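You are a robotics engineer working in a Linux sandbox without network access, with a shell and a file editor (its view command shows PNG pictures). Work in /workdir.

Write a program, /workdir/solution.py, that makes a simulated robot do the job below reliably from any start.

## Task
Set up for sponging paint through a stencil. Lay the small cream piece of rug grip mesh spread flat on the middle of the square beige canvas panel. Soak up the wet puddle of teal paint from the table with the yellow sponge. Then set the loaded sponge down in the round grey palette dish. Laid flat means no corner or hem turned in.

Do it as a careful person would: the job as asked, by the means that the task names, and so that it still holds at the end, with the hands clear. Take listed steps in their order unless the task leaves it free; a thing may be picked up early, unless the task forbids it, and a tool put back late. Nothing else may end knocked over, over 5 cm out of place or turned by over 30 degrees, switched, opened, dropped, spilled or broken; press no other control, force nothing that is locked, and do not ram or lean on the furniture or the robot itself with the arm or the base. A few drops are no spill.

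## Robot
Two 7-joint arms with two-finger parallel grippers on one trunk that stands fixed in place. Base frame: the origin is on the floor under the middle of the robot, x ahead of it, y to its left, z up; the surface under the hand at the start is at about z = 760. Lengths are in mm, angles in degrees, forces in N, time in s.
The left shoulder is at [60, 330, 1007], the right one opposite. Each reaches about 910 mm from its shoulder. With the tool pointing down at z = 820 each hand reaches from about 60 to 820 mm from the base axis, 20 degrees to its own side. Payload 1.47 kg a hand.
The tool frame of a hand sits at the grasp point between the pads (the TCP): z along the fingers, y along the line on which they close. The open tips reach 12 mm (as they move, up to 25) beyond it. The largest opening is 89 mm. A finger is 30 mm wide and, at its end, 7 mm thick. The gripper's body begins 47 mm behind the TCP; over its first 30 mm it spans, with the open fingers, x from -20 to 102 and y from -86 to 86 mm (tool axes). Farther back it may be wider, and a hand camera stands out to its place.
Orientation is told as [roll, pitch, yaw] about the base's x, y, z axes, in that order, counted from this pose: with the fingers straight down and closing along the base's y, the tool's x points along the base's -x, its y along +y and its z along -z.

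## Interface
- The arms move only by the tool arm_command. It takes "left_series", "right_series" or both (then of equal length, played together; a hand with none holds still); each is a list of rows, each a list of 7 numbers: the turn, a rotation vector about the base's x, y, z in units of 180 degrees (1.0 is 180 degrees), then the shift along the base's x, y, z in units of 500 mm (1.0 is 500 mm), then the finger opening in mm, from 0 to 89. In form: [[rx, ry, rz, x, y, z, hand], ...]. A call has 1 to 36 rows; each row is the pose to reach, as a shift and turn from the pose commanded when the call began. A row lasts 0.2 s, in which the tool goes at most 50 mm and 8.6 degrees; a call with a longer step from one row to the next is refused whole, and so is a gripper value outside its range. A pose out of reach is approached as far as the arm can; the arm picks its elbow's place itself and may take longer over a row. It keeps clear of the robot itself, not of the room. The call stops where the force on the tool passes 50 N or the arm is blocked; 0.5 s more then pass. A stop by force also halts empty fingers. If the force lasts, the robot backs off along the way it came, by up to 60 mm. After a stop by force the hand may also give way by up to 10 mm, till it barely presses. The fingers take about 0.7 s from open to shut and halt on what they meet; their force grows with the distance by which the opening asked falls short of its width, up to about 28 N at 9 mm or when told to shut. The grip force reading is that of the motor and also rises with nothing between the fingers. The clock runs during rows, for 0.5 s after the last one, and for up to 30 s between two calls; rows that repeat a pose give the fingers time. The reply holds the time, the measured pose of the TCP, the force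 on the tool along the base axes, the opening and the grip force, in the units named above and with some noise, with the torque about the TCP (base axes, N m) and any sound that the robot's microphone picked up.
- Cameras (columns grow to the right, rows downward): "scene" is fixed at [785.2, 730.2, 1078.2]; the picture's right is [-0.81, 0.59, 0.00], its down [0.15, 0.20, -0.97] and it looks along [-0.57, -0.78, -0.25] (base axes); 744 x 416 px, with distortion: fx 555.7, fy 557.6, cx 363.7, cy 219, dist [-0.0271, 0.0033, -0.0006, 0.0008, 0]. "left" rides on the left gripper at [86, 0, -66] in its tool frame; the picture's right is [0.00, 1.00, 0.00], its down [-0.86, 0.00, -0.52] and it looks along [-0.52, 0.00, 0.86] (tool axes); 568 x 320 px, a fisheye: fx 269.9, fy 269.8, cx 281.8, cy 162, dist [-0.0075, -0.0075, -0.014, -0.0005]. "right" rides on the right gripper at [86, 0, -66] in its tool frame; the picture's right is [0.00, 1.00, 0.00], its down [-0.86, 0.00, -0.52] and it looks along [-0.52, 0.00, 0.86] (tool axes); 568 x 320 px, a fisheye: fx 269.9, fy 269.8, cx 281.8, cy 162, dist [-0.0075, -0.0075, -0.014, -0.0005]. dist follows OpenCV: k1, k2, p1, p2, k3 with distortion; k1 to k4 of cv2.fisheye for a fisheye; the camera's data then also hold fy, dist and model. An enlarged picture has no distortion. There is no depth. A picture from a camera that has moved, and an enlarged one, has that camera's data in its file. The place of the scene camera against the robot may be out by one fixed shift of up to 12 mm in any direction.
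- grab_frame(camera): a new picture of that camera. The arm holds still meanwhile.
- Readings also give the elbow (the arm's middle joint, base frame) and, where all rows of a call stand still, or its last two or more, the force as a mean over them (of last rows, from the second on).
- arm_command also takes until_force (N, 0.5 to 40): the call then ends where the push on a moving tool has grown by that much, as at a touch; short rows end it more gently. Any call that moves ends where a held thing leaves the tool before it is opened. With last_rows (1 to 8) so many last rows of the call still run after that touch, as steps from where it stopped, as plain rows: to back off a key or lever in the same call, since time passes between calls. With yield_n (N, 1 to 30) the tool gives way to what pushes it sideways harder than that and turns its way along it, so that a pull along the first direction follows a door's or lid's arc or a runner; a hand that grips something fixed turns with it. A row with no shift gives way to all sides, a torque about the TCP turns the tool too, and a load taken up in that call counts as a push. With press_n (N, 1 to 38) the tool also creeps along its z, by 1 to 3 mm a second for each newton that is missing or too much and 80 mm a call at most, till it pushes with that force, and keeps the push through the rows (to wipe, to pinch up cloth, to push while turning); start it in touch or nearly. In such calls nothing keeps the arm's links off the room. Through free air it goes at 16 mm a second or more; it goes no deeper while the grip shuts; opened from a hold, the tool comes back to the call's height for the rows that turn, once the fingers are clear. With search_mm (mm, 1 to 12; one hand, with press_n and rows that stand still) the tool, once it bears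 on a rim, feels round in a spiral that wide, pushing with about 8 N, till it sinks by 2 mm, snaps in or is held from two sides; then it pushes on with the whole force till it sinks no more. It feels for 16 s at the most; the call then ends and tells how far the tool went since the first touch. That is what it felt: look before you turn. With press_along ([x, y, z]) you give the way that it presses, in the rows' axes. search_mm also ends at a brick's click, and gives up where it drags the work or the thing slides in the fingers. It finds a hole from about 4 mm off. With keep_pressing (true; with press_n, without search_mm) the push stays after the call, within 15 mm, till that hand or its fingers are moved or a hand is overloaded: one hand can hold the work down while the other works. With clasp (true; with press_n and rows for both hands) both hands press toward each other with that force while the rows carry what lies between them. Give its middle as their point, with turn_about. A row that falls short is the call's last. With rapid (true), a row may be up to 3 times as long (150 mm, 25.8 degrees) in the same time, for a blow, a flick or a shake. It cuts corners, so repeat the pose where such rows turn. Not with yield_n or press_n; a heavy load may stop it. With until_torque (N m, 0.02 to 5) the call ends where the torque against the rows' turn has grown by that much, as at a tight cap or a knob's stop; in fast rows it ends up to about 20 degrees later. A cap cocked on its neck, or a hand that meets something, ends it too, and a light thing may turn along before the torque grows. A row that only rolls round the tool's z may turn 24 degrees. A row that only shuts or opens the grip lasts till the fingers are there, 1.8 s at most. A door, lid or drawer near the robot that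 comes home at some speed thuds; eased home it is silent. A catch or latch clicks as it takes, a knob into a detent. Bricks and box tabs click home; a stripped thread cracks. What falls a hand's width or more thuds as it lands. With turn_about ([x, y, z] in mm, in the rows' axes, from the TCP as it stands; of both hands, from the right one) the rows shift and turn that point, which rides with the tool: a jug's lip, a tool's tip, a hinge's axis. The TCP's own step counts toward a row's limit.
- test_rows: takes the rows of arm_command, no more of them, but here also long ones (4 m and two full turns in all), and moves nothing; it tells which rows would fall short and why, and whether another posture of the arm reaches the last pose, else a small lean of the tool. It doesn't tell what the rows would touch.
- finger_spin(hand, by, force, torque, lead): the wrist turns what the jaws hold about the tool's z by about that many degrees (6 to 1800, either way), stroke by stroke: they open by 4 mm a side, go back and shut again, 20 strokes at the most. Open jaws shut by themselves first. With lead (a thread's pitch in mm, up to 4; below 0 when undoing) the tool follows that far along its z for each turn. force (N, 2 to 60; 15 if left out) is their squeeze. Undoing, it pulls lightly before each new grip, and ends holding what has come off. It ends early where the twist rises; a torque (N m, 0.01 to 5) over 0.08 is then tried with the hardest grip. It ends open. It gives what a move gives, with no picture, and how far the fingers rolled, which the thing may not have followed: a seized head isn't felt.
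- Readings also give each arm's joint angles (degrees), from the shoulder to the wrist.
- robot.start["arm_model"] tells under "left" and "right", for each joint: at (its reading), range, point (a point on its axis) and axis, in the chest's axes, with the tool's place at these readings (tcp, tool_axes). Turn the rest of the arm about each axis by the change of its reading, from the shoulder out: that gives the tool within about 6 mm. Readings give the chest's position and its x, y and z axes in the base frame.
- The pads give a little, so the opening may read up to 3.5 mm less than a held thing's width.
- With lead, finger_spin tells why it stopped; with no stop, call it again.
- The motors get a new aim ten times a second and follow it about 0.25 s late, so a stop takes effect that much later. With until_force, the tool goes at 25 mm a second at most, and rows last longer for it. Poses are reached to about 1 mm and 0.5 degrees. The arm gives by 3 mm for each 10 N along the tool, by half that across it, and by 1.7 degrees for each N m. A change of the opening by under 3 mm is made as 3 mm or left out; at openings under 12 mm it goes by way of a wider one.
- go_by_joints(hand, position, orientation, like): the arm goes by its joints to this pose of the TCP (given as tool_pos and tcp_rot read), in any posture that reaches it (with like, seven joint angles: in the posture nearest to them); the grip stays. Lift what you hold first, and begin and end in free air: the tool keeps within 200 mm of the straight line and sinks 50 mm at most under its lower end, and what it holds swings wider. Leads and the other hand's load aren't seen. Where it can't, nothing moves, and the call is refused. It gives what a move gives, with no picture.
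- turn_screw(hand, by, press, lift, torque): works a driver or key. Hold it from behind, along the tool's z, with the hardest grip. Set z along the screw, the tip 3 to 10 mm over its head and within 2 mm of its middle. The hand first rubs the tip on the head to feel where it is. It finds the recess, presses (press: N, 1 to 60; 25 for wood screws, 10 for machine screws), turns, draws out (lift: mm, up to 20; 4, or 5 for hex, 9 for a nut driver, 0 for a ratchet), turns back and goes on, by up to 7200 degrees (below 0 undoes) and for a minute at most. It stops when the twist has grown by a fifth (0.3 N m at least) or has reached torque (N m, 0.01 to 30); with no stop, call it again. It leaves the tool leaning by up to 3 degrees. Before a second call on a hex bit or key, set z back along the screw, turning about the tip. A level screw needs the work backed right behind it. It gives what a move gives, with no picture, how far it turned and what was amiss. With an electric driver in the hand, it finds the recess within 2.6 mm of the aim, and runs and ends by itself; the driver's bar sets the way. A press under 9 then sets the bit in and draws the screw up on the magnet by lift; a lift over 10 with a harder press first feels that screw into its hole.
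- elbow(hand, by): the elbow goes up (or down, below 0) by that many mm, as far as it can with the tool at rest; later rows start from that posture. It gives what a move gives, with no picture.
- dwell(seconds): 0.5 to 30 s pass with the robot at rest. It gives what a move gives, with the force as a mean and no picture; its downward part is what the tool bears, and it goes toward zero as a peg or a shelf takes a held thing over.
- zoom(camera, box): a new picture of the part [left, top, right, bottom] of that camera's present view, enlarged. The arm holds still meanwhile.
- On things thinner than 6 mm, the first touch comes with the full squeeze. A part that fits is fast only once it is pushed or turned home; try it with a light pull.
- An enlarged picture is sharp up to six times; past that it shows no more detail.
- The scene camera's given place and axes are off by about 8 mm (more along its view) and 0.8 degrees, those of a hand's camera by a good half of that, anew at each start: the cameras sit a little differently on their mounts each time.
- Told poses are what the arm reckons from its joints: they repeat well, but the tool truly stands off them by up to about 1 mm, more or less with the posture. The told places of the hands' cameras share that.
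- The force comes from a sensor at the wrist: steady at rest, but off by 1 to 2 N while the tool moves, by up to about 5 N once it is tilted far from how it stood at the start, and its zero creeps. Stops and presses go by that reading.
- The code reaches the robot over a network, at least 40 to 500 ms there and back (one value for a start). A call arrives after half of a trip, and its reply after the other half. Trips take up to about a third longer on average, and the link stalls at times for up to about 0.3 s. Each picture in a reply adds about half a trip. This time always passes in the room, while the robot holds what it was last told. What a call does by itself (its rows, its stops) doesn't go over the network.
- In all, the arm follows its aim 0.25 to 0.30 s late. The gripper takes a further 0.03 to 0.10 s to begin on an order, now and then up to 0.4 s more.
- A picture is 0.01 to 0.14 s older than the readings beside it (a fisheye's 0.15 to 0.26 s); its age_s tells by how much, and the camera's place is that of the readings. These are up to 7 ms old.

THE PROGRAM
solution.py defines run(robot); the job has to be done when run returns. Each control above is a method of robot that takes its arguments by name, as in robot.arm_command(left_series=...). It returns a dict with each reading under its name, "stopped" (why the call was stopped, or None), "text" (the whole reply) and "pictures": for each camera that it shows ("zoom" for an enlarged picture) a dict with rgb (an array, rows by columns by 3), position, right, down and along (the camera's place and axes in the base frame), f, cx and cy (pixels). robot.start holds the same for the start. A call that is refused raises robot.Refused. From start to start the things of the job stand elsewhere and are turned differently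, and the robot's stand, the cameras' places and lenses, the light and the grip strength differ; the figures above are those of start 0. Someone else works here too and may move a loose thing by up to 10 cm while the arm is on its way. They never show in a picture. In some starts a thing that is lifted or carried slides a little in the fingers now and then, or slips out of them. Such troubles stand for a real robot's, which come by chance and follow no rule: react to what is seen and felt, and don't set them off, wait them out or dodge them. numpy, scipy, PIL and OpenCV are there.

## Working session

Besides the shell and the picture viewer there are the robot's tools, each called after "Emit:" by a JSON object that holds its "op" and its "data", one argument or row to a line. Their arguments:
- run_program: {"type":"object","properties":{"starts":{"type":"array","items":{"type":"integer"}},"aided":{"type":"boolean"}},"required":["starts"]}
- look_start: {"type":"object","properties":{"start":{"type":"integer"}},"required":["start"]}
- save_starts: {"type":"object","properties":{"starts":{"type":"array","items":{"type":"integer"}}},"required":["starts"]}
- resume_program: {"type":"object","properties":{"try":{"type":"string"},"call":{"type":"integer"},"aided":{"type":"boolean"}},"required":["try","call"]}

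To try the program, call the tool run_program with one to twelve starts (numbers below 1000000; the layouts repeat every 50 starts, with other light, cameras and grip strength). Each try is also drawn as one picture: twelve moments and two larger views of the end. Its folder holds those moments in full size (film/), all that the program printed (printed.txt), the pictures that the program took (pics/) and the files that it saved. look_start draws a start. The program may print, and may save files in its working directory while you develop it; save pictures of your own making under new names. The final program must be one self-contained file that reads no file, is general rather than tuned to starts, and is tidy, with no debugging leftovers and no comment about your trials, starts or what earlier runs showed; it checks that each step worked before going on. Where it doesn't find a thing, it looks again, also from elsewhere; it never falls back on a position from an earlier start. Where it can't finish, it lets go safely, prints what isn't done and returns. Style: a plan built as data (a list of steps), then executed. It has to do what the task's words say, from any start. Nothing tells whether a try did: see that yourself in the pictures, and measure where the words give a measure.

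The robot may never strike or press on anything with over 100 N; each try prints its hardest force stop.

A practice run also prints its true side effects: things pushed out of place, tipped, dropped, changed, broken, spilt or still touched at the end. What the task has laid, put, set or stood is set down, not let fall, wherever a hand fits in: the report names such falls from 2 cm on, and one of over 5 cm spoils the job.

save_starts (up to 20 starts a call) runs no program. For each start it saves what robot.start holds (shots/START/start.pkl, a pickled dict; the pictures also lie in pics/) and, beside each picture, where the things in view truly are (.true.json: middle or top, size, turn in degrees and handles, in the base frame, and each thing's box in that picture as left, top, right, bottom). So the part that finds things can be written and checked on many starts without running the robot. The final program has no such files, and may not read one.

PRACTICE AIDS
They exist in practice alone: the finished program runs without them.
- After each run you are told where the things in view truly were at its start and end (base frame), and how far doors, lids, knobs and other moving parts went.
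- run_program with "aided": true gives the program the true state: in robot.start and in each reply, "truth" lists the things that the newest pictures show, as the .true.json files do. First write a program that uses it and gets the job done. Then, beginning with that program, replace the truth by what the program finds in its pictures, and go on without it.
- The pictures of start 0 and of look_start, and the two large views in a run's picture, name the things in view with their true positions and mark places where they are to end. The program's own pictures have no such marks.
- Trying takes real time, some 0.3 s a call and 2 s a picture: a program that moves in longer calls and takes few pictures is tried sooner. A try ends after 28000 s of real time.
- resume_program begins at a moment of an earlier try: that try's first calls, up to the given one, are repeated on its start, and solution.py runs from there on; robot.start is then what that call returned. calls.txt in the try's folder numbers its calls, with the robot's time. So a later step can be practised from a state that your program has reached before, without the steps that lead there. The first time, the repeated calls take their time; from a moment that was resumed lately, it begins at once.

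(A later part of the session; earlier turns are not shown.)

View /workdir/v/t.png

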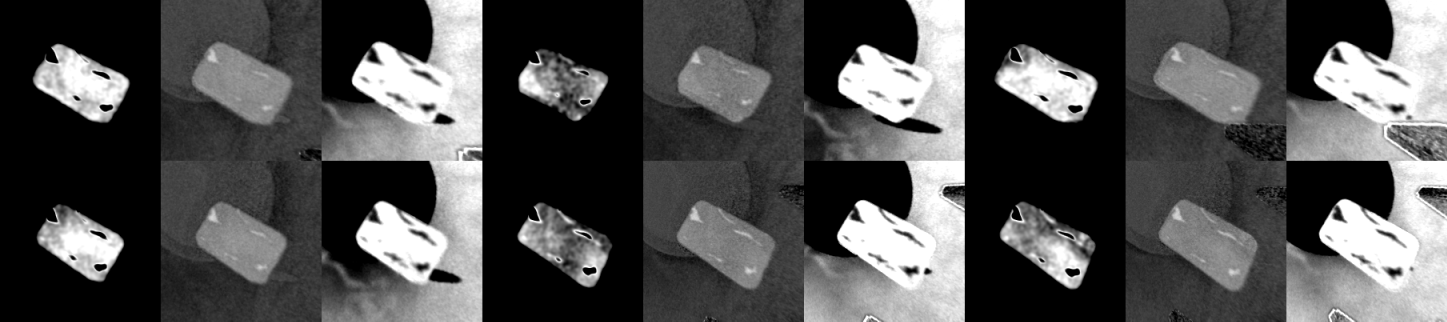

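```bash
cd /workdir && ls && cat build.sh && cat src/a_head.py src/b_camera.py
```

```text
__pycache__
build.sh
calib.pkl
calib.py
e1.py
e2.py
e3.py
e4.py
e5.py
e6.py
ed.py
faults.txt
lib.py
mkfault.py
mont.py
pics
pk.py
q1.py
q2.py
q3.py
q4.py
q5.py
q6.py
q7.py
q8.py
rep.py
runs
shots
solution.py
src
src_v1
start0
stats.py
summ.py
t1.py
t2.py
t3.py
tile.py
v
viewf.py
vis.py
cd /workdir
cat src/a_head.py src/b_camera.py src/c_find.py src/d_arm.py src/e_job.py > solution.py
if [ "$1" = dbg ]; then cat src/z_debug.py >> solution.py; fi
python3 -m py_compile solution.py
"""Set up for sponging paint through a stencil.

The rug grip mesh goes flat onto the middle of the canvas panel, the puddle of
paint goes into the sponge, and the sponge goes into the palette dish.
Lengths are in mm, angles in degrees and forces in N, all in the base frame.
"""
from collections import Counter, namedtuple
from itertools import product

import cv2
import numpy as np
from scipy import ndimage, optimize, signal, spatial
from scipy.spatial.transform import Rotation

# The things of the job.
TABLE_Z = 760.0
CANVAS_SIDE, CANVAS_HEIGHT = 150.0, 4.0
MESH_PITCH = np.array([8.6, 8.95])  # of the strands, along the mesh and across it
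MESH_HALF = 3 * MESH_PITCH
MESH_ENDS = 4.0  # how far loose strand ends stand out at one edge
SPONGE_LENGTH, SPONGE_WIDTH, SPONGE_HEIGHT = 60.0, 41.0, 28.0
DISH_WIDTH, DISH_HEIGHT, DISH_FLOOR = 132.0, 18.0, 4.0

# The robot.
SHOULDER = {"left": np.array([60.0, 330.0]), "right": np.array([60.0, -330.0])}
SIDE = {"left": 1, "right": -1}
OTHER = {"left": "right", "right": "left"}
TOOL_DOWN = np.diag([-1.0, 1.0, -1.0])
REACH = 707.0
OPEN = 89.0
TIP = 25.5  # how far nearly shut fingertips stand beyond the TCP

# Heights of the TCP.
CLEAR_Z = TABLE_Z + 110
LOOK_Z = TABLE_Z + 150
CLOSE_LOOK_Z = {"mesh": TABLE_Z + 62, "sponge": TABLE_Z + 78}
CARRY_Z = {"mesh": TABLE_Z + 77, "sponge": TABLE_Z + 72}

# Grasps: the opening before and while holding, and how far the thing hangs below the TCP.
MESH_SPAN, MESH_HOLD, MESH_HANG = 26.0, 11.0, 43.0
SPONGE_SPAN, SPONGE_HOLD, SPONGE_HANG = 58.0, 32.0, 37.0
WIPE_SQUASH = 2.0

Spot = namedtuple("Spot", "xy yaw size")


class Trouble(Exception):
    """A step did not go as it should."""


def unit(angle):
    return np.array([np.cos(np.radians(angle)), np.sin(np.radians(angle))])


def frame(yaw):
    return np.array([unit(yaw), unit(yaw + 90)])


def heading(vector):
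    return float(np.degrees(np.arctan2(vector[1], vector[0])))


def distance(a, b):
    return float(np.linalg.norm(np.subtract(a, b)))


def nearest_turn(angle, to, period):
    """The angle that equals `angle` up to whole periods and lies nearest to `to`."""
    return to + (angle - to + period / 2) % period - period / 2


# ---------------------------------------------------------------- cameras

def project(camera, points):
    """The pixels at which a hand's fisheye camera shows these points."""
    offset = np.asarray(points, float) - camera["position"]
    x, y, z = (offset @ camera[axis] for axis in ("right", "down", "along"))
    radius = np.hypot(x, y) + 1e-9
    angle = np.minimum(np.arctan2(radius, z), 1.3)
    scale = angle * np.polyval([*camera["dist"][::-1], 1.0], angle ** 2) / radius
    return np.stack([camera["cx"] + camera["f"] * x * scale,
                     camera["cy"] + camera["fy"] * y * scale], -1)


def carried(camera, turn, shift):
    """The same camera, turned about the origin and then shifted."""
    moved = dict(camera, position=turn @ camera["position"] + shift)
    moved.update({axis: turn @ camera[axis] for axis in ("right", "down", "along")})
    return moved


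def remounted(camera, error):
    """A camera in the tool frame with its mounting error (shift, turn) put right."""
    turn = Rotation.from_rotvec(error[3:], degrees=True).as_matrix()
    return carried(camera, turn, camera["position"] + error[:3] - turn @ camera["position"])


def mounting_error(camera):
    """Fits the camera's mounting to the outline of the wide open fingers in its picture."""
    outline = []
    for side in (-1, 1):
        inner, outer = side * 45.1, side * 52.1
        outline += list(np.linspace([-10, inner, 11.4], [10, inner, 11.4], 6))
        outline += list(np.linspace([-15.4, inner, -10.6], [-15.4, inner, 5.4], 6))
        outline += list(np.linspace([15.4, outer, -0.6], [15.4, outer, 6.4], 4))
        outline += list(np.linspace([15.4, side * 47.1, 10.5], [15.4, side * 50.1, 10.5], 4))
    outline = np.array(outline)
    value = cv2.GaussianBlur(camera["rgb"].max(2).astype(np.float32), (0, 0), 0.6)
    dark = cv2.resize(value, None, fx=3, fy=3) < 0.55 * camera["table"].max()
    field = (ndimage.distance_transform_edt(~dark) - ndimage.distance_transform_edt(dark)) / 3

    def misses(pixels):
        return ndimage.map_coordinates(field, [pixels[..., 1] * 3 + 1, pixels[..., 0] * 3 + 1],
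                                       order=1, mode="nearest")

    def residuals(error):
        return np.r_[misses(project(remounted(camera, error), outline)) / 0.7,
                     error[:3] / 3.0, error[3:] / 0.3]

    shifts = np.array(list(product(np.arange(-12.0, 13.0, 2.0), repeat=3)))
    costs = np.minimum(abs(misses(project(camera, outline - shifts[:, None]))), 5).sum(1)
    first = np.r_[shifts[costs.argmin()], 0, 0, 0]
    fit = optimize.least_squares(residuals, first, loss="soft_l1", jac="3-point")
    return fit.x if np.median(abs(fit.fun[:len(outline)])) < 1.5 else None


def box_pixels(camera, low, high):
    """Which pixels a box with these corners covers."""
    points = np.array(list(product(*np.linspace(low, high, 4).T)))
    covered = np.zeros(camera["rgb"].shape[:2], np.uint8)
    cv2.fillConvexPoly(covered, cv2.convexHull(np.int32(project(camera, points).round())), 1)
    return covered > 0


def clear_pixels(camera, gap, load):
    """Where a camera in the tool frame sees the room, not its lens rim, fingers or load."""
    rows, columns = np.indices(camera["rgb"].shape[:2])
    clear = np.hypot(columns - camera["cx"], rows - camera["cy"]) < 1.02 * camera["f"]
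    tip = 2.0 + np.interp(gap, [20, 45, 70, OPEN], [TIP, 23.5, 19.0, 12.0])
    boxes = [load] if load else []
    for side in (-1, 1):
        boxes.append(([-18, side * (gap / 2 - 2), -30], [18, side * (gap / 2 + 12), tip]))
        boxes.append(([-20, side * (gap / 2 - 4), -60], [20, side * (gap / 2 + 36), tip - 30]))
    for low, high in boxes:
        clear &= ~box_pixels(camera, low, high)
    return clear


def table_colour(rgb):
    """The colour of the bare table, which fills most of the middle of an overview."""
    rows, columns = rgb.shape[:2]
    middle = rgb[int(0.3 * rows):int(0.62 * rows), int(0.18 * columns):int(0.82 * columns)]
    return np.median(middle.reshape(-1, 3), 0).astype(np.float32)


class TopView:
    """A picture redrawn as a map of a level plane; rows run along x and columns along y.

    light, green and blue are log ratios against the bare table: of brightness,
    of green to red and of blue to green.
    """

    def __init__(self, camera, z, centre, half, step=1.0):
        self.z, self.step = z, step
        self.eye = camera["position"]
        self.origin = np.asarray(centre, float) - half
        cells = np.indices(np.int32(2 * np.ones(2) * half / step) + 1)
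        self.xy = self.origin + np.moveaxis(cells, 0, -1) * step
        points = np.dstack([self.xy, np.full(cells.shape[1:], z)])
        pixels = project(camera, points).astype(np.float32)
        rgb = cv2.remap(camera["rgb"].astype(np.float32), pixels, None, cv2.INTER_LINEAR,
                        borderMode=cv2.BORDER_REPLICATE)
        self.seen = cv2.remap(np.uint8(camera["clear"]), pixels, None, cv2.INTER_NEAREST) > 0
        red, green, blue = np.moveaxis(np.log((rgb + 4) / (camera["table"] + 4)), -1, 0)
        self.light, self.green, self.blue = green, green - red, blue - green

    def disc(self, width):
        cells = int(width / self.step) // 2 * 2 + 1
        return cv2.getStructuringElement(cv2.MORPH_ELLIPSE, (cells, cells))

    def smooth(self, image, sigma):
        return cv2.GaussianBlur(np.float32(image), (0, 0), sigma / self.step)

    def opened(self, image, width):
        return cv2.morphologyEx(np.float32(image), cv2.MORPH_OPEN, self.disc(width))

    def closed(self, image, width):
        return cv2.morphologyEx(np.float32(image), cv2.MORPH_CLOSE, self.disc(width))

    def grown(self, mask, by):
        return cv2.dilate(np.uint8(mask), self.disc(2 * by)) > 0

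    def blobs(self, mask, least_area):
        labels, count = ndimage.label(mask)
        areas = np.bincount(labels.ravel(), minlength=count + 1) * self.step ** 2
        return [labels == k for k in range(1, count + 1) if areas[k] >= least_area]

    def sees_all_of(self, blob):
        around = self.grown(blob, 4)
        inside = not (around[[0, -1]].any() or around[:, [0, -1]].any())
        return inside and bool(self.seen[around].all())
```

```bash
cd /workdir && cat src/c_find.py
```

```text
# ---------------------------------------------------------------- finding things

def rectangle(length, width, yaw):
    corners = np.array([[1, 1], [-1, 1], [-1, -1], [1, -1]]) * [length / 2, width / 2]
    return corners @ frame(yaw)


def best_fit(view, evidence, outline, yaws, band=10.0):
    """Lays a convex outline(yaw) where it has evidence inside and none around it.

    Gives the spot, and how well the visible parts agree with it (1 at best).
    """
    votes = (np.clip(evidence, 0, 1) - 0.5) * view.seen
    best = None
    for yaw in yaws:
        corners = outline(yaw)
        radius = int((abs(corners).max() + band) / view.step) + 2
        inside = np.zeros((2 * radius + 1,) * 2, np.uint8)
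        hull = cv2.convexHull(np.int32((corners[:, ::-1] / view.step + radius) * 16))
        cv2.fillConvexPoly(inside, hull, 1, shift=4)
        ring = view.grown(inside, band) & (inside == 0)
        weights = inside / inside.sum() - ring / ring.sum()
        scores = signal.fftconvolve(votes, weights[::-1, ::-1], mode="same")
        cell = np.unravel_index(scores.argmax(), scores.shape)
        if best is None or scores[cell] > best[0]:
            best = scores[cell], cell, yaw, inside > 0, ring
    _, (row, column), yaw, inside, ring = best
    window = np.s_[row:row + len(ring), column:column + len(ring)]
    seen, votes = (np.pad(image, len(ring) // 2)[window] for image in (view.seen, votes))
    agreement = 0.0
    if min(seen[inside].mean(), seen[ring].mean()) > 0.3:
        agreement = votes[inside & seen].mean() - votes[ring & seen].mean()
    return Spot(view.xy[row, column], float(yaw), None), agreement


def ramp(value, middle, width):
    return np.clip(0.5 + (value - middle) / width, 0, 1)


def find_canvas(camera, centre, half):
    def fit(centre, half, step, yaws):
        view = TopView(camera, TABLE_Z + CANVAS_HEIGHT, centre, half, step)
        green, blue = view.smooth(view.green, 1.0), view.smooth(view.blue, 1.0)
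        cream = np.minimum.reduce([ramp(green + blue, 0.19, 0.1), ramp(green, 0.075, 0.05),
                                   ramp(blue, 0.04, 0.06), ramp(view.light, -0.3, 0.2),
                                   ramp(-green, -0.38, 0.06), ramp(green - blue, -0.11, 0.04)])
        return best_fit(view, cream, lambda yaw: rectangle(CANVAS_SIDE, CANVAS_SIDE, yaw), yaws)

    spot, _ = fit(centre, half, 3.0, range(-45, 45, 6))
    spot, agreement = fit(spot.xy, 125, 1.0, spot.yaw + np.arange(-4, 5, 2))
    return spot if agreement > 0.78 else None


def find_dish(camera, centre, half):
    rim = np.array([unit(angle) for angle in range(0, 360, 6)]) * DISH_WIDTH / 2

    def fit(centre, half, step):
        view = TopView(camera, TABLE_Z + DISH_HEIGHT, centre, half, step)
        green, blue = view.smooth(view.green, 1.0), view.smooth(view.blue, 1.0)
        grey = np.minimum.reduce([ramp(blue, 0.2, 0.08), ramp(green, 0.11, 0.06),
                                  ramp(view.light, -0.6, 0.2), ramp(blue - green, -0.02, 0.06)])
        view.seen &= ~view.grown(view.opened(yellowness(view) > 0.5, 10), 3)
        return best_fit(view, grey, lambda yaw: rim, [0])

    spot, _ = fit(centre, half, 3.0)
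    spot, agreement = fit(spot.xy, 100, 1.0)
    return spot if agreement > 0.75 else None


def yellowness(view):
    green, blue = view.smooth(view.green, 1.2), view.smooth(view.blue, 1.2)
    return np.minimum.reduce([ramp(1.7 * green - blue, 0.16, 0.08), ramp(-blue, -0.03, 0.06),
                              ramp(view.light, -0.75, 0.2)])


def find_sponge(camera, centre, half, floor=TABLE_Z):
    """Fits the outline of the sponge's top together with the sides that face the camera."""
    top = floor + SPONGE_HEIGHT
    shrink = (camera["position"][2] - top) / (camera["position"][2] - floor - 3)

    def fit(centre, half, step, yaws, near):
        view = TopView(camera, top, centre, half, step)

        def outline(yaw):
            face = np.vstack([rectangle(SPONGE_LENGTH, SPONGE_WIDTH - 7, yaw),
                              rectangle(SPONGE_LENGTH - 7, SPONGE_WIDTH, yaw)])
            if near is None:
                return face
            return np.vstack([face, face * shrink + (view.eye[:2] - near) * (1 - shrink)])

        return best_fit(view, view.closed(yellowness(view), 12), outline, yaws, band=7.0)

    spot, _ = fit(centre, half, 2.5, range(-90, 90, 15), None)
    spot, _ = fit(spot.xy, 70, 1.5, range(-90, 90, 6), spot.xy)
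    spot, agreement = fit(spot.xy, 60, 0.7, spot.yaw + np.arange(-5, 6), spot.xy)
    return spot if agreement > 0.62 else None


def ripple(view, image):
    """What is as fine as the mesh's strands in an image."""
    return view.smooth(image, 0.9) - view.smooth(image, 3.0)


def mesh_pattern(view, yaw):
    """The ripple of the flat mesh, its loose strand ends toward the yaw, and where it counts."""
    radius = int(2 * MESH_HALF.max() / view.step)
    offsets = (np.moveaxis(np.indices((2 * radius + 1,) * 2), 0, -1) - radius) * view.step
    local = offsets @ frame(yaw).T
    strands = ramp(-abs(nearest_turn(local, 0, MESH_PITCH)), -1.0, view.step)
    beyond = (abs(local) - MESH_HALF).max(-1)
    beyond_ends = (abs(local - [MESH_ENDS, 0]) - MESH_HALF).max(-1)
    grid = np.maximum(strands.max(-1) * (beyond < 1.5), strands[..., 1] * (beyond_ends < 1.5))
    window = np.float32(beyond < 9)
    return ripple(view, grid) * window, window


def match_mesh(view, yaws):
    """The best match of the flat mesh: how good it is, its place and yaw, and the ripple matched.

    The strands are lighter than the table, and pinker than both table and canvas.
    """
    best = None
    for image in (view.light, view.blue - view.green):
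        shown = ripple(view, image) * ~view.grown(~view.seen, 3)
        for yaw in yaws:
            pattern, window = mesh_pattern(view, yaw)
            energy = cv2.filter2D(shown ** 2, -1, window, borderType=cv2.BORDER_CONSTANT)
            scores = cv2.filter2D(shown, -1, pattern, borderType=cv2.BORDER_CONSTANT)
            scores /= np.sqrt(np.maximum(energy, 1e-3)) * np.linalg.norm(pattern)
            cell = np.unravel_index(scores.argmax(), scores.shape)
            if best is None or scores[cell] > best[0]:
                best = scores[cell], view.xy[cell], float(yaw), shown
    return best


def weakest_hem(view, shown, xy, yaw):
    """How plainly the mesh's edge shows where it shows least, as a share of the usual."""
    run = np.linspace(0.2, 1.0, 20)
    edges = [np.c_[np.ones(20), run], np.c_[run, np.ones(20)]]
    strengths = []
    for edge, corner in product(edges, product((-1, 1), repeat=2)):
        sizes = np.array([0.96, 0.98, 1.0, 1.02, 1.04])[:, None, None]
        points = xy + (edge * corner * MESH_HALF * sizes) @ frame(yaw)
        cells = np.moveaxis((points - view.origin) / view.step, -1, 0)
        strengths.append(ndimage.map_coordinates(shown, cells, order=1).mean(1).max())
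    return min(strengths) / max(np.median(strengths), 1e-6)


def find_mesh(camera, centre, half, floor=TABLE_Z):
    """The spot's size tells how fully the mesh is spread: near 1 if flat, near 0 if turned in."""
    _, xy, yaw, _ = match_mesh(TopView(camera, floor + 1.5, centre, half, 1.5), range(0, 90, 5))
    view = TopView(camera, floor + 1.5, xy, 55, 0.5)
    _, _, yaw, _ = match_mesh(view, yaw + np.arange(-3, 4))
    match, xy, yaw, shown = match_mesh(view, yaw + np.arange(0, 360, 90))
    return Spot(xy, yaw, weakest_hem(view, shown, xy, yaw)) if match > 0.42 else None


def find_puddle(camera, centre, half):
    """The broad patch of teal, lamp glare on it included; its size is its outline."""
    view = TopView(camera, TABLE_Z, centre, half, 1.5)
    green, blue = view.smooth(view.green, 1.2), view.smooth(view.blue, 1.2)
    teal = (green > 0.36) & (blue > 0.15) & (view.light > -0.3) & view.seen
    glare = (green > 0.15) & (blue > 0.22) & (view.light > 0.25) & view.seen
    best, most = None, 500.0
    for patch in view.blobs(view.opened(teal | glare, 20) > 0, 1500):
        area, teal_area = patch.sum() * view.step ** 2, (patch & teal).sum() * view.step ** 2
        if area < 12000 and teal_area > most and view.sees_all_of(patch):
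            best, most = view.xy[patch], teal_area
    if best is None:
        return None
    return Spot(best.mean(0), 0.0, cv2.convexHull(np.float32(best))[:, 0])


def teal_points(camera, centre):
    """The square millimetres of table round a place that show teal, even as a thin film."""
    view = TopView(camera, TABLE_Z, centre, 90, 1.0)
    green, blue = (view.smooth(image, 0.6) for image in (view.green, view.blue))
    green, blue = (image - np.median(image[view.seen]) for image in (green, blue))
    teal = (green - 0.7 * blue > 0.06) & (blue > 0.05) & (view.light > -0.6)
    sponge = view.grown(view.closed(view.opened(yellowness(view) > 0.5, 5), 25), 4)
    return view.xy[teal & view.seen & ~sponge]
```

```bash
cd /workdir && cat src/d_arm.py src/e_job.py
```

```text
def mesh_between_fingers(camera):
    """Whether the folded mesh stands out before the fingertips, for a camera in the tool frame."""
    light = np.log(cv2.GaussianBlur(camera["rgb"][..., 2].astype(np.float32), (0, 0), 1.0) + 4)
    edges = abs(cv2.Sobel(light, cv2.CV_32F, 1, 0)) / 8
    ahead = box_pixels(camera, [24, -12, 24], [30, 12, 40])
    beside = box_pixels(camera, [24, -36, 24], [30, 36, 40])
    beside &= ~box_pixels(camera, [20, -22, 20], [34, 22, 44])
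    return np.percentile(edges[ahead], 85) > 2 * np.percentile(edges[beside], 60) + 0.005


def sponge_between_fingers(camera):
    """Whether yellow fills the gap between the fingers, for a camera in the tool frame."""
    pixels = camera["rgb"][box_pixels(camera, [-12, -10, 12], [20, 10, 20])]
    red, green, blue = np.log((pixels + 4.0) / (camera["table"] + 4)).T
    return np.median(1.7 * (green - red) - (blue - green)) > 0.12


# ---------------------------------------------------------------- the arms

LOADS = {None: None,
         "mesh": ([-34, -17, 8], [34, 17, 48]),
         "sponge": ([-36, -25, 3], [36, 25, 42])}


class Arm:
    """One arm with its gripper and its camera."""

    def __init__(self, robot, readings, name):
        self.robot, self.readings, self.name = robot, readings, name
        self.opening = OPEN
        self.load = None
        self.table = None
        self.mounting = None

    def reading(self, what):
        return self.readings[f"{self.name}_{what}"]

    @property
    def position(self):
        return np.array(self.reading("tool_pos"), float)

    @property
    def angles(self):
        return np.array(self.reading("tcp_rot"), float)

    @property
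    def yaw(self):
        return self.angles[2]

    def spare_reach(self, xy, z=TABLE_Z):
        return REACH - 0.3 * max(0.0, z - 860) - distance(xy, SHOULDER[self.name])

    def within_reach(self, xy, z):
        inward = unit(heading(SHOULDER[self.name] - xy))
        return xy + inward * max(0.0, -self.spare_reach(xy, z))

    def easy_yaw(self, xy, turn=50):
        """A yaw over this place that leaves the wrist room to turn both ways."""
        return heading(xy - SHOULDER[self.name]) + SIDE[self.name] * turn

    def yaw_along(self, spot, period=180):
        """A yaw in line with a thing that the wrist allows; the present one if that will do."""
        middle = self.easy_yaw(spot.xy, 35 + period / 2)
        near = nearest_turn(spot.yaw, self.yaw, period)
        if abs(near - middle) < period / 2 + 8:
            return near
        return nearest_turn(spot.yaw, middle, period)

    def play(self, rows, **options):
        """Runs rows of [turn, shift, opening] and tells why they stopped, if they did."""
        rows = [[float(value) for value in row] for row in rows]
        reply = self.robot.arm_command(**{f"{self.name}_series": rows}, **options)
        self.readings.update(reply)
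        self.opening = rows[-1][6]
        return reply["stopped"]

    def rows_to(self, position, angles, opening, stride):
        start = Rotation.from_euler("xyz", self.angles, degrees=True)
        shift, swing = position - self.position, angles - self.angles
        count = int(np.clip(np.ceil(np.linalg.norm(shift) / stride), 1, 34))
        count = max(count, int(np.ceil(np.linalg.norm(swing) / 7.5)))
        rows = []
        for part in np.arange(1, count + 1) / count:
            turn = Rotation.from_euler("xyz", self.angles + swing * part, degrees=True)
            rows.append([*(turn * start.inv()).as_rotvec() / np.pi, *shift * part / 500, opening])
        return rows

    def move(self, xy=None, z=None, yaw=None, pitch=0.0, opening=None, stride=None, slack=3.0):
        """Goes in a straight line to a pose, and makes sure that it got there."""
        position = self.position
        position[:2] = position[:2] if xy is None else xy
        position[2] = position[2] if z is None else z
        angles = np.array([0.0, pitch, self.yaw if yaw is None else yaw])
        opening = self.opening if opening is None else opening
        stride = stride or (25 if self.load else 42)
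        for _ in range(3):
            rows = self.rows_to(position, angles, opening, stride)
            stopped = self.play(rows + rows[-1:] * (2 if slack < 3 else 0))
            if stopped:
                raise Trouble(f"the {self.name} arm {stopped}")
            if distance(position, self.position) < slack and distance(angles, self.angles) < slack:
                return
        raise Trouble(f"the {self.name} arm cannot reach {position.round()}")

    def travel(self, xy, z, yaw, pitch=0.0, slack=10.0):
        """Rises first if need be, then goes over a place, or as near to it as it reaches."""
        if self.position[2] < min(z, CLEAR_Z) - 5:
            self.move(z=min(z, CLEAR_Z), slack=10)
        self.move(self.within_reach(xy, z), z, yaw, pitch, None if self.load else OPEN,
                  slack=slack)

    def touch_down(self, lowest, force):
        """Sinks slowly until it meets something, and gives the height at which it did."""
        goal = np.r_[self.position[:2], lowest]
        angles = np.array([0.0, 0.0, self.yaw])
        if not self.play(self.rows_to(goal, angles, self.opening, 2.5), until_force=force):
            raise Trouble(f"the {self.name} hand met nothing below it")
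        return self.position[2]

    def fingers(self, openings, **options):
        self.play([[0, 0, 0, 0, 0, 0, opening] for opening in openings], **options)

    def picture(self):
        """A new picture, with the camera in the tool frame."""
        reply = self.robot.grab_frame(camera=self.name)
        self.readings.update(reply)
        axes = self.axes()
        camera = carried(reply["pictures"][self.name], axes.T, -axes.T @ self.position)
        if self.table is None:
            self.table = table_colour(camera["rgb"])
        camera["table"] = self.table
        gap = self.reading("finger_gap")
        if self.mounting is None and gap > OPEN - 1:
            self.mounting = mounting_error(camera)
        if self.mounting is not None:
            camera = remounted(camera, self.mounting)
        camera["clear"] = clear_pixels(camera, gap, LOADS[self.load])
        return camera

    def axes(self):
        return Rotation.from_euler("xyz", self.angles, degrees=True).as_matrix() @ TOOL_DOWN

    def look(self):
        """A new picture, with the camera in the base frame; a load must still be in the hand."""
        camera = self.picture()
        if self.load and not self.still_holds(camera):
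            raise Trouble(f"the {self.load} is not in the {self.name} hand")
        return carried(camera, self.axes(), self.position)

    def still_holds(self, camera):
        if self.load == "mesh":
            return mesh_between_fingers(camera)
        return self.feels_sponge() and sponge_between_fingers(camera)

    def feels_sponge(self):
        return self.reading("grasp_force") > 1.0
# ---------------------------------------------------------------- the job

FINDERS = {"mesh": find_mesh, "canvas": find_canvas, "sponge": find_sponge,
           "dish": find_dish, "puddle": find_puddle}
RADIUS = {"mesh": 42, "canvas": 100, "sponge": 38, "dish": 68, "puddle": 48}

# Poses from which a hand overlooks the table: x, y to its own side, z, pitch.
LOOKOUTS = ((375, 230, 1085, 9), (400, 420, 1060, 15), (470, 90, 1040, 20), (330, 90, 1040, 15))
REST = (330, 430, 1060)

# Ways to look at one place: the hand's shift (ahead, aside), its rise and pitch, the width searched.
# A hand with a load stays low and looks past it.
GLANCES = (((0, 0), 0, 0, 140), ((0, 0), 60, 25, 220))
GLANCES_PAST_LOAD = (((0, 0), 0, 0, 140), ((40, 110), 0, 0, 200), ((40, -110), 0, 0, 200),
                     ((110, 0), 0, 0, 200))


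class Job:
    """The two arms, and what has been seen of the table."""

    def __init__(self, robot):
        readings = dict(robot.start)
        self.arms = {name: Arm(robot, readings, name) for name in ("right", "left")}
        self.places = {}
        self.felt_table = TABLE_Z
        self.dry_stains = None

    def holder(self, thing):
        return next((arm for arm in self.arms.values() if arm.load == thing), None)

    def let_go(self, arm):
        """Notes that the hand's load now lies below it."""
        self.places[arm.load] = Spot(arm.position[:2], arm.yaw, None)
        arm.load = None

    def rest(self, arm):
        xy = np.array([REST[0], SIDE[arm.name] * REST[1]], float)
        if not arm.load and distance(arm.position, [*xy, REST[2]]) > 30:
            arm.travel(xy, REST[2], arm.easy_yaw(xy), slack=30)

    def make_way_for(self, arm):
        self.rest(self.arms[OTHER[arm.name]])

    def floor_under(self, xy):
        """The height of what bears a thing at this place."""
        canvas, dish = self.places.get("canvas"), self.places.get("dish")
        if canvas:
            offset = xy - canvas.xy
            if max(abs(offset @ unit(canvas.yaw + turn)) for turn in (0, 90)) < CANVAS_SIDE / 2:
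                return TABLE_Z + CANVAS_HEIGHT
        if dish and distance(xy, dish.xy) < DISH_WIDTH / 2:
            return TABLE_Z + DISH_FLOOR
        return TABLE_Z

    def spot(self, camera, thing, centre, half):
        """Finds a thing in a picture and notes its place."""
        found = FINDERS[thing](camera, centre, half)
        if found and thing in ("mesh", "sponge") and self.floor_under(found.xy) > TABLE_Z:
            found = FINDERS[thing](camera, found.xy, 70, self.floor_under(found.xy))
        if found:
            self.places[thing] = found
        return found

    def overview(self, x, y, z, pitch):
        """A picture from each empty hand at this lookout; the one farther across goes first."""
        cameras = []
        for arm in sorted(self.arms.values(), key=lambda arm: SIDE[arm.name] * arm.position[1]):
            if not arm.load:
                if y < 200:
                    self.make_way_for(arm)
                xy = np.array([x, SIDE[arm.name] * y], float)
                arm.travel(xy, z, arm.easy_yaw(xy, 20), pitch, slack=np.inf)
                cameras.append(arm.look())
        return cameras

    def search(self, things):
        """Looks over the whole table, from one lookout after another, until all are found."""
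        missing = list(things)
        for lookout in LOOKOUTS:
            cameras = self.overview(*lookout)
            for thing in list(missing):
                views = []
                for camera in cameras:
                    below = np.array([460.0, camera["position"][1]])
                    if self.spot(camera, thing, below, np.array([270, 440])):
                        views.append((distance(self.places[thing].xy, below), self.places[thing]))
                if views:
                    self.places[thing] = min(views, key=lambda view: view[0])[1]
                    missing.remove(thing)
            if not missing:
                return
        raise Trouble("nowhere to be seen: " + ", ".join(missing))

    def locate(self, arm, thing, z, yaw):
        """Looks at a thing from over its last known place, and farther afield if it is gone."""
        last = self.places[thing].xy
        for shift, rise, pitch, half in GLANCES_PAST_LOAD if arm.load else GLANCES:
            arm.travel(last + shift @ frame(yaw), z + rise, yaw, pitch)
            if self.spot(arm.look(), thing, last, half):
                return self.places[thing]
        self.search([thing])
        self.make_way_for(arm)
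        return self.places[thing]

    def settle_over(self, arm, thing, z, yaw_for):
        """Follows a thing until two looks agree; gives its spot, or None if it is out of reach."""
        for _ in range(5):
            before = self.places[thing]
            yaw = yaw_for(before)
            spot = self.locate(arm, thing, z, yaw)
            if arm.spare_reach(spot.xy) < 0:
                return None
            overhead = distance(arm.position, [*spot.xy, z]) < 15
            if overhead and distance(spot.xy, before.xy) < 8 and abs(yaw_for(spot) - yaw) < 10:
                return spot
        raise Trouble(f"the {thing} does not stay in view")

    def clearance(self, points, things):
        return min(np.linalg.norm(points - self.places[thing].xy, axis=-1).min() - RADIUS[thing]
                   for thing in things if thing in self.places)

    def free_spot(self, thing, arms):
        """A bare place in line with the things on the table that these arms all reach."""
        ends = self.places["canvas"].xy, self.places["dish"].xy
        spots = [xy + [shift, 0] for xy in np.linspace(*ends, 40) for shift in (-25, 0, 25)]
        spots = [xy for xy in spots if all(arm.spare_reach(xy) > 40 for arm in arms)]
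        if not spots:
            raise Trouble(f"no place to set the {thing} down")
        return max(spots, key=lambda xy: self.clearance(xy, set(self.places) - {thing}))

    def carry(self, arm, goal, yaw):
        """Takes the load toward a place, bearing away from the paint and from other things."""
        start, z = arm.position[:2], CARRY_Z[arm.load]
        others = {"sponge", "puddle"} if arm.load == "mesh" else {"mesh"}

        def route(bow):
            return [start + (goal - start) * part + [bow, 0] for part in (0.25, 0.75)]

        def merit(bow):
            corners = [start, *route(bow), goal]
            line = np.vstack([np.linspace(a, b, 12) for a, b in zip(corners, corners[1:])])
            stretch = min(0.0, *(arm.spare_reach(xy) - 5 for xy in route(bow)))
            return min(self.clearance(line, others), 45) - 0.05 * bow + 10 * stretch

        bow = max((0, 30, 60, 90), key=merit) if distance(start, goal) > 200 else 0
        if bow:
            for xy in route(bow):
                arm.travel(xy, z, (arm.yaw + yaw) / 2)
        arm.travel(goal, z, yaw)

    def take(self, thing, goals, grasp, set_down):
        """Gets a thing into a hand that reaches all its goals, by way of the other if need be."""
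        for _ in range(4):
            stops = [self.places[name].xy for name in goals]
            able = [arm for arm in self.arms.values() if min(map(arm.spare_reach, stops)) > 0]
            if not able:
                raise Trouble(f"no one arm reaches the {' and the '.join(goals)}")
            wanted = max(able, key=lambda arm: min(map(arm.spare_reach, stops)))
            arm = self.holder(thing)
            if arm in able:
                return
            if arm:
                xy = self.free_spot(thing, self.arms.values())
                self.carry(arm, xy, arm.easy_yaw(xy))
                set_down(self, arm)
                continue
            xy = self.places[thing].xy
            arm = wanted if wanted.spare_reach(xy) > 0 else self.arms[OTHER[wanted.name]]
            if arm.spare_reach(xy) < 0:
                raise Trouble(f"the {thing} is out of reach")
            self.make_way_for(arm)
            if self.settle_over(arm, thing, LOOK_Z, arm.yaw_along):
                spot = self.settle_over(arm, thing, CLOSE_LOOK_Z[thing], arm.yaw_along)
                if spot:
                    grasp(self, arm, spot)
        if not self.holder(thing):
            raise Trouble(f"the {thing} was not picked up")


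def survey(job):
    job.search(["canvas", "dish", "mesh", "sponge", "puddle"])


def all_found(job):
    return set(job.places) == set(FINDERS)


def pinch_mesh(job, arm, spot):
    """Gathers a loose fold along the mesh's middle; a tight one would leave a crease."""
    floor = job.floor_under(spot.xy)
    arm.move(spot.xy, floor + TIP + 12, arm.yaw_along(spot), opening=MESH_SPAN, slack=1.5)
    touch = arm.touch_down(floor + TIP - 12, 2.0)
    if touch > floor + TIP + 10:
        raise Trouble("something is in the way over the mesh")
    job.felt_table = touch - TIP - 2.0 - (floor - TABLE_Z)
    arm.fingers([MESH_SPAN] * 3 + [20, 15, MESH_HOLD, MESH_HOLD], press_n=5)
    arm.load = "mesh"
    arm.move(z=CARRY_Z["mesh"], stride=12)


def release_mesh(job, arm):
    """Brings the hanging edges down to the surface and lets the fold spring open on it."""
    floor = job.floor_under(arm.position[:2]) + job.felt_table - TABLE_Z
    arm.move(z=floor + MESH_HANG, stride=8, slack=1.5)
    job.let_go(arm)
    arm.fingers([14, 17, 20, 24, 30, 36])
    arm.move(z=floor + 90, stride=15)


def pick_up_mesh(job):
    job.take("mesh", ["canvas"], pinch_mesh, release_mesh)


def holds_mesh(job):
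    return job.holder("mesh").look() is not None


def lay_mesh(job):
    arm = job.holder("mesh")

    def square_with(canvas):
        return arm.yaw_along(canvas, 90)

    job.carry(arm, job.places["canvas"].xy, square_with(job.places["canvas"]))
    canvas = job.settle_over(arm, "canvas", CARRY_Z["mesh"], square_with)
    if not canvas:
        raise Trouble("the canvas is out of this arm's reach")
    arm.move(canvas.xy, yaw=square_with(canvas), slack=1.5)
    release_mesh(job, arm)


def inspect(job, thing, base, is_right):
    """Whether a thing lies rightly on its base, as seen from above or else from nearer."""
    arm = max(job.arms.values(), key=lambda arm: arm.spare_reach(job.places[base].xy))
    job.make_way_for(arm)
    for z in (LOOK_Z, CLEAR_Z):
        yaw = arm.yaw_along(job.places[base], 90)
        under = job.locate(arm, base, z, yaw)
        upper = job.spot(arm.look(), thing, under.xy, 140) or job.locate(arm, thing, z, yaw)
        if is_right(upper, distance(upper.xy, under.xy)):
            return True
    return False


def mesh_is_laid(job):
    return inspect(job, "mesh", "canvas", lambda mesh, offset: mesh.size > 0.3 and offset < 12)


def grip_sponge(job, arm, spot):
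    """Takes the sponge lightly by its sides, the fingertips well above its underside."""
    floor = job.floor_under(spot.xy)
    arm.move(spot.xy, yaw=arm.yaw_along(spot), opening=SPONGE_SPAN, slack=2.0)
    arm.move(z=floor + SPONGE_HANG, stride=12)
    arm.fingers([44, 38, SPONGE_HOLD, SPONGE_HOLD])
    arm.load = "sponge"
    arm.move(z=CARRY_Z["sponge"], stride=12)


def lower_sponge(arm, floor):
    """Brings the sponge down until it bears on the surface at that height."""
    arm.move(z=floor + SPONGE_HANG + 14, stride=10)
    if not arm.feels_sponge():
        raise Trouble(f"the sponge is not in the {arm.name} hand")
    return arm.touch_down(floor + TIP + 2, 1.5)


def release_sponge(job, arm):
    floor = job.floor_under(arm.position[:2])
    lower_sponge(arm, floor)
    job.let_go(arm)
    arm.fingers([38, 44, 50, SPONGE_SPAN])
    arm.move(z=floor + 90, stride=15)


def pick_up_sponge(job):
    goals = [goal for goal in ("puddle", "dish") if goal in job.places]
    job.take("sponge", goals, grip_sponge, release_sponge)


def holds_sponge(job):
    return job.holder("sponge").look() is not None


def near(points, outline, margin):
    hull = cv2.convexHull(np.float32(outline))
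    return np.array([cv2.pointPolygonTest(hull, tuple(map(float, xy)), True) > -margin
                     for xy in points], bool)


def wet_paint(job, arm):
    """The square millimetres of wet paint, as seen past either side of the held sponge."""
    puddle = job.places["puddle"]
    yaw = arm.easy_yaw(puddle.xy)
    places = [puddle.xy + (25, aside) @ frame(yaw) for aside in (-100, 100)]
    teal = []
    for xy in sorted(places, key=lambda xy: distance(xy, arm.position[:2])):
        arm.travel(xy, CARRY_Z["sponge"], yaw)
        teal.append(teal_points(arm.look(), puddle.xy))
    teal = np.unique(np.vstack(teal), axis=0)
    if job.dry_stains is None:
        job.dry_stains = teal[~near(teal, puddle.size, 25)]
    if len(job.dry_stains) and len(teal):
        teal = teal[spatial.KDTree(job.dry_stains).query(teal)[0] > 8]
    return teal


def wiping_path(paint, yaw):
    """Overlapping lanes along the fingers' closing line: over the paint, then wider and back."""
    axes = frame(yaw)
    low, high = (paint @ axes.T).min(0), (paint @ axes.T).max(0)
    middle = (low + high) / 2
    path, way = [middle], 1
    for order, margin in ((1, np.array([8, 14])), (-1, np.array([16, 30]))):
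        half = np.maximum((high - low) / 2 + margin - [SPONGE_LENGTH / 2, SPONGE_WIDTH / 2], 8)
        for lane in np.linspace(-half[0], half[0], int(np.ceil(half[0] / 14)) + 1)[::order]:
            path += [middle + [lane, -way * half[1]], middle + [lane, way * half[1]]]
            way = -way
    return np.array(path + [middle]) @ axes


def wipe(arm, paint):
    path = wiping_path(paint, arm.yaw)
    arm.move(path[0])
    z = lower_sponge(arm, TABLE_Z) - WIPE_SQUASH
    z = max(z, TABLE_Z + TIP + 2)
    arm.fingers([SPONGE_HOLD] * 5)
    for xy in path[1:]:
        arm.move(xy, z, stride=7, slack=5)
    arm.move(z=CARRY_Z["sponge"], stride=10)


def soak_up_paint(job):
    """Wipes the puddle, and then wherever beads of it have stayed behind."""
    arm = job.holder("sponge")
    for _ in range(2):
        paint = wet_paint(job, arm)
        if not len(paint):
            return
        wipe(arm, paint)


def paint_is_gone(job):
    if len(wet_paint(job, job.holder("sponge"))) < 30:
        del job.places["puddle"]
    return "puddle" not in job.places


def set_sponge_in_dish(job):
    arm = job.holder("sponge")

    def easy(dish):
        return arm.easy_yaw(dish.xy)

    job.carry(arm, job.places["dish"].xy, easy(job.places["dish"]))
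    dish = job.settle_over(arm, "dish", CARRY_Z["sponge"], easy)
    if not dish:
        raise Trouble("the dish is out of this arm's reach")
    arm.move(dish.xy, slack=2.0)
    release_sponge(job, arm)


def sponge_is_in_dish(job):
    return inspect(job, "sponge", "dish", lambda sponge, offset: offset < 18)


def clear_hands(job):
    for arm in job.arms.values():
        job.rest(arm)


def hands_are_clear(job):
    return all(arm.position[2] > CLEAR_Z and not arm.load for arm in job.arms.values())


# A step is done and then checked; if either goes wrong, its remedy's steps come before a new try.
Step = namedtuple("Step", "name do check remedy")
SURVEY = Step("find the things", survey, all_found, [])
PICK_UP_MESH = Step("pick up the mesh", pick_up_mesh, holds_mesh, [])
LAY_MESH = Step("lay the mesh flat on the middle of the canvas", lay_mesh, mesh_is_laid,
                [PICK_UP_MESH])
PICK_UP_SPONGE = Step("pick up the sponge", pick_up_sponge, holds_sponge, [])
SOAK_UP = Step("soak up the puddle", soak_up_paint, paint_is_gone, [PICK_UP_SPONGE])
SET_SPONGE = Step("set the sponge down in the dish", set_sponge_in_dish, sponge_is_in_dish,
                  [PICK_UP_SPONGE])
REVIEW = Step("see that the mesh has stayed in place", clear_hands, mesh_is_laid,
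              [PICK_UP_MESH, LAY_MESH])
CLEAR_HANDS = Step("clear the hands", clear_hands, hands_are_clear, [])

PLAN = [SURVEY, PICK_UP_MESH, LAY_MESH, PICK_UP_SPONGE, SOAK_UP, SET_SPONGE, REVIEW, CLEAR_HANDS]
MOST_SETBACKS = 5


def recover(job):
    """After a setback: lifts a low hand and sees whether its load is still there."""
    for arm in job.arms.values():
        if arm.position[2] < CARRY_Z.get(arm.load, CLEAR_Z) - 5:
            arm.move(z=CARRY_Z.get(arm.load, CLEAR_Z), stride=12, slack=10)
        if arm.load and not arm.still_holds(arm.picture()):
            job.let_go(arm)


def give_up(job):
    """Sets down whatever is held and takes the hands away."""
    for arm in job.arms.values():
        if arm.load:
            xy = job.free_spot(arm.load, [arm])
            job.carry(arm, xy, arm.easy_yaw(xy))
            (release_mesh if arm.load == "mesh" else release_sponge)(job, arm)
    clear_hands(job)


def run(robot):
    job = Job(robot)
    to_do, setbacks, shaken = list(PLAN), Counter(), False
    while to_do and setbacks[to_do[0].name] <= MOST_SETBACKS:
        step = to_do[0]
        try:
            if shaken:
                recover(job)
            step.do(job)
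            if not step.check(job):
                raise Trouble("the check failed")
            print(f"done: {step.name}")
            to_do, shaken = to_do[1:], False
        except (Trouble, robot.Refused) as trouble:
            print(f"setback: {step.name}: {trouble}")
            setbacks[step.name] += 1
            if setbacks[step.name] <= MOST_SETBACKS:
                to_do = step.remedy + to_do
            shaken = True
    if to_do:
        try:
            recover(job)
            give_up(job)
        except (Trouble, robot.Refused) as trouble:
            print(f"could not tidy up: {trouble}")
        print("not done: " + "; ".join(step.name for step in to_do))
```

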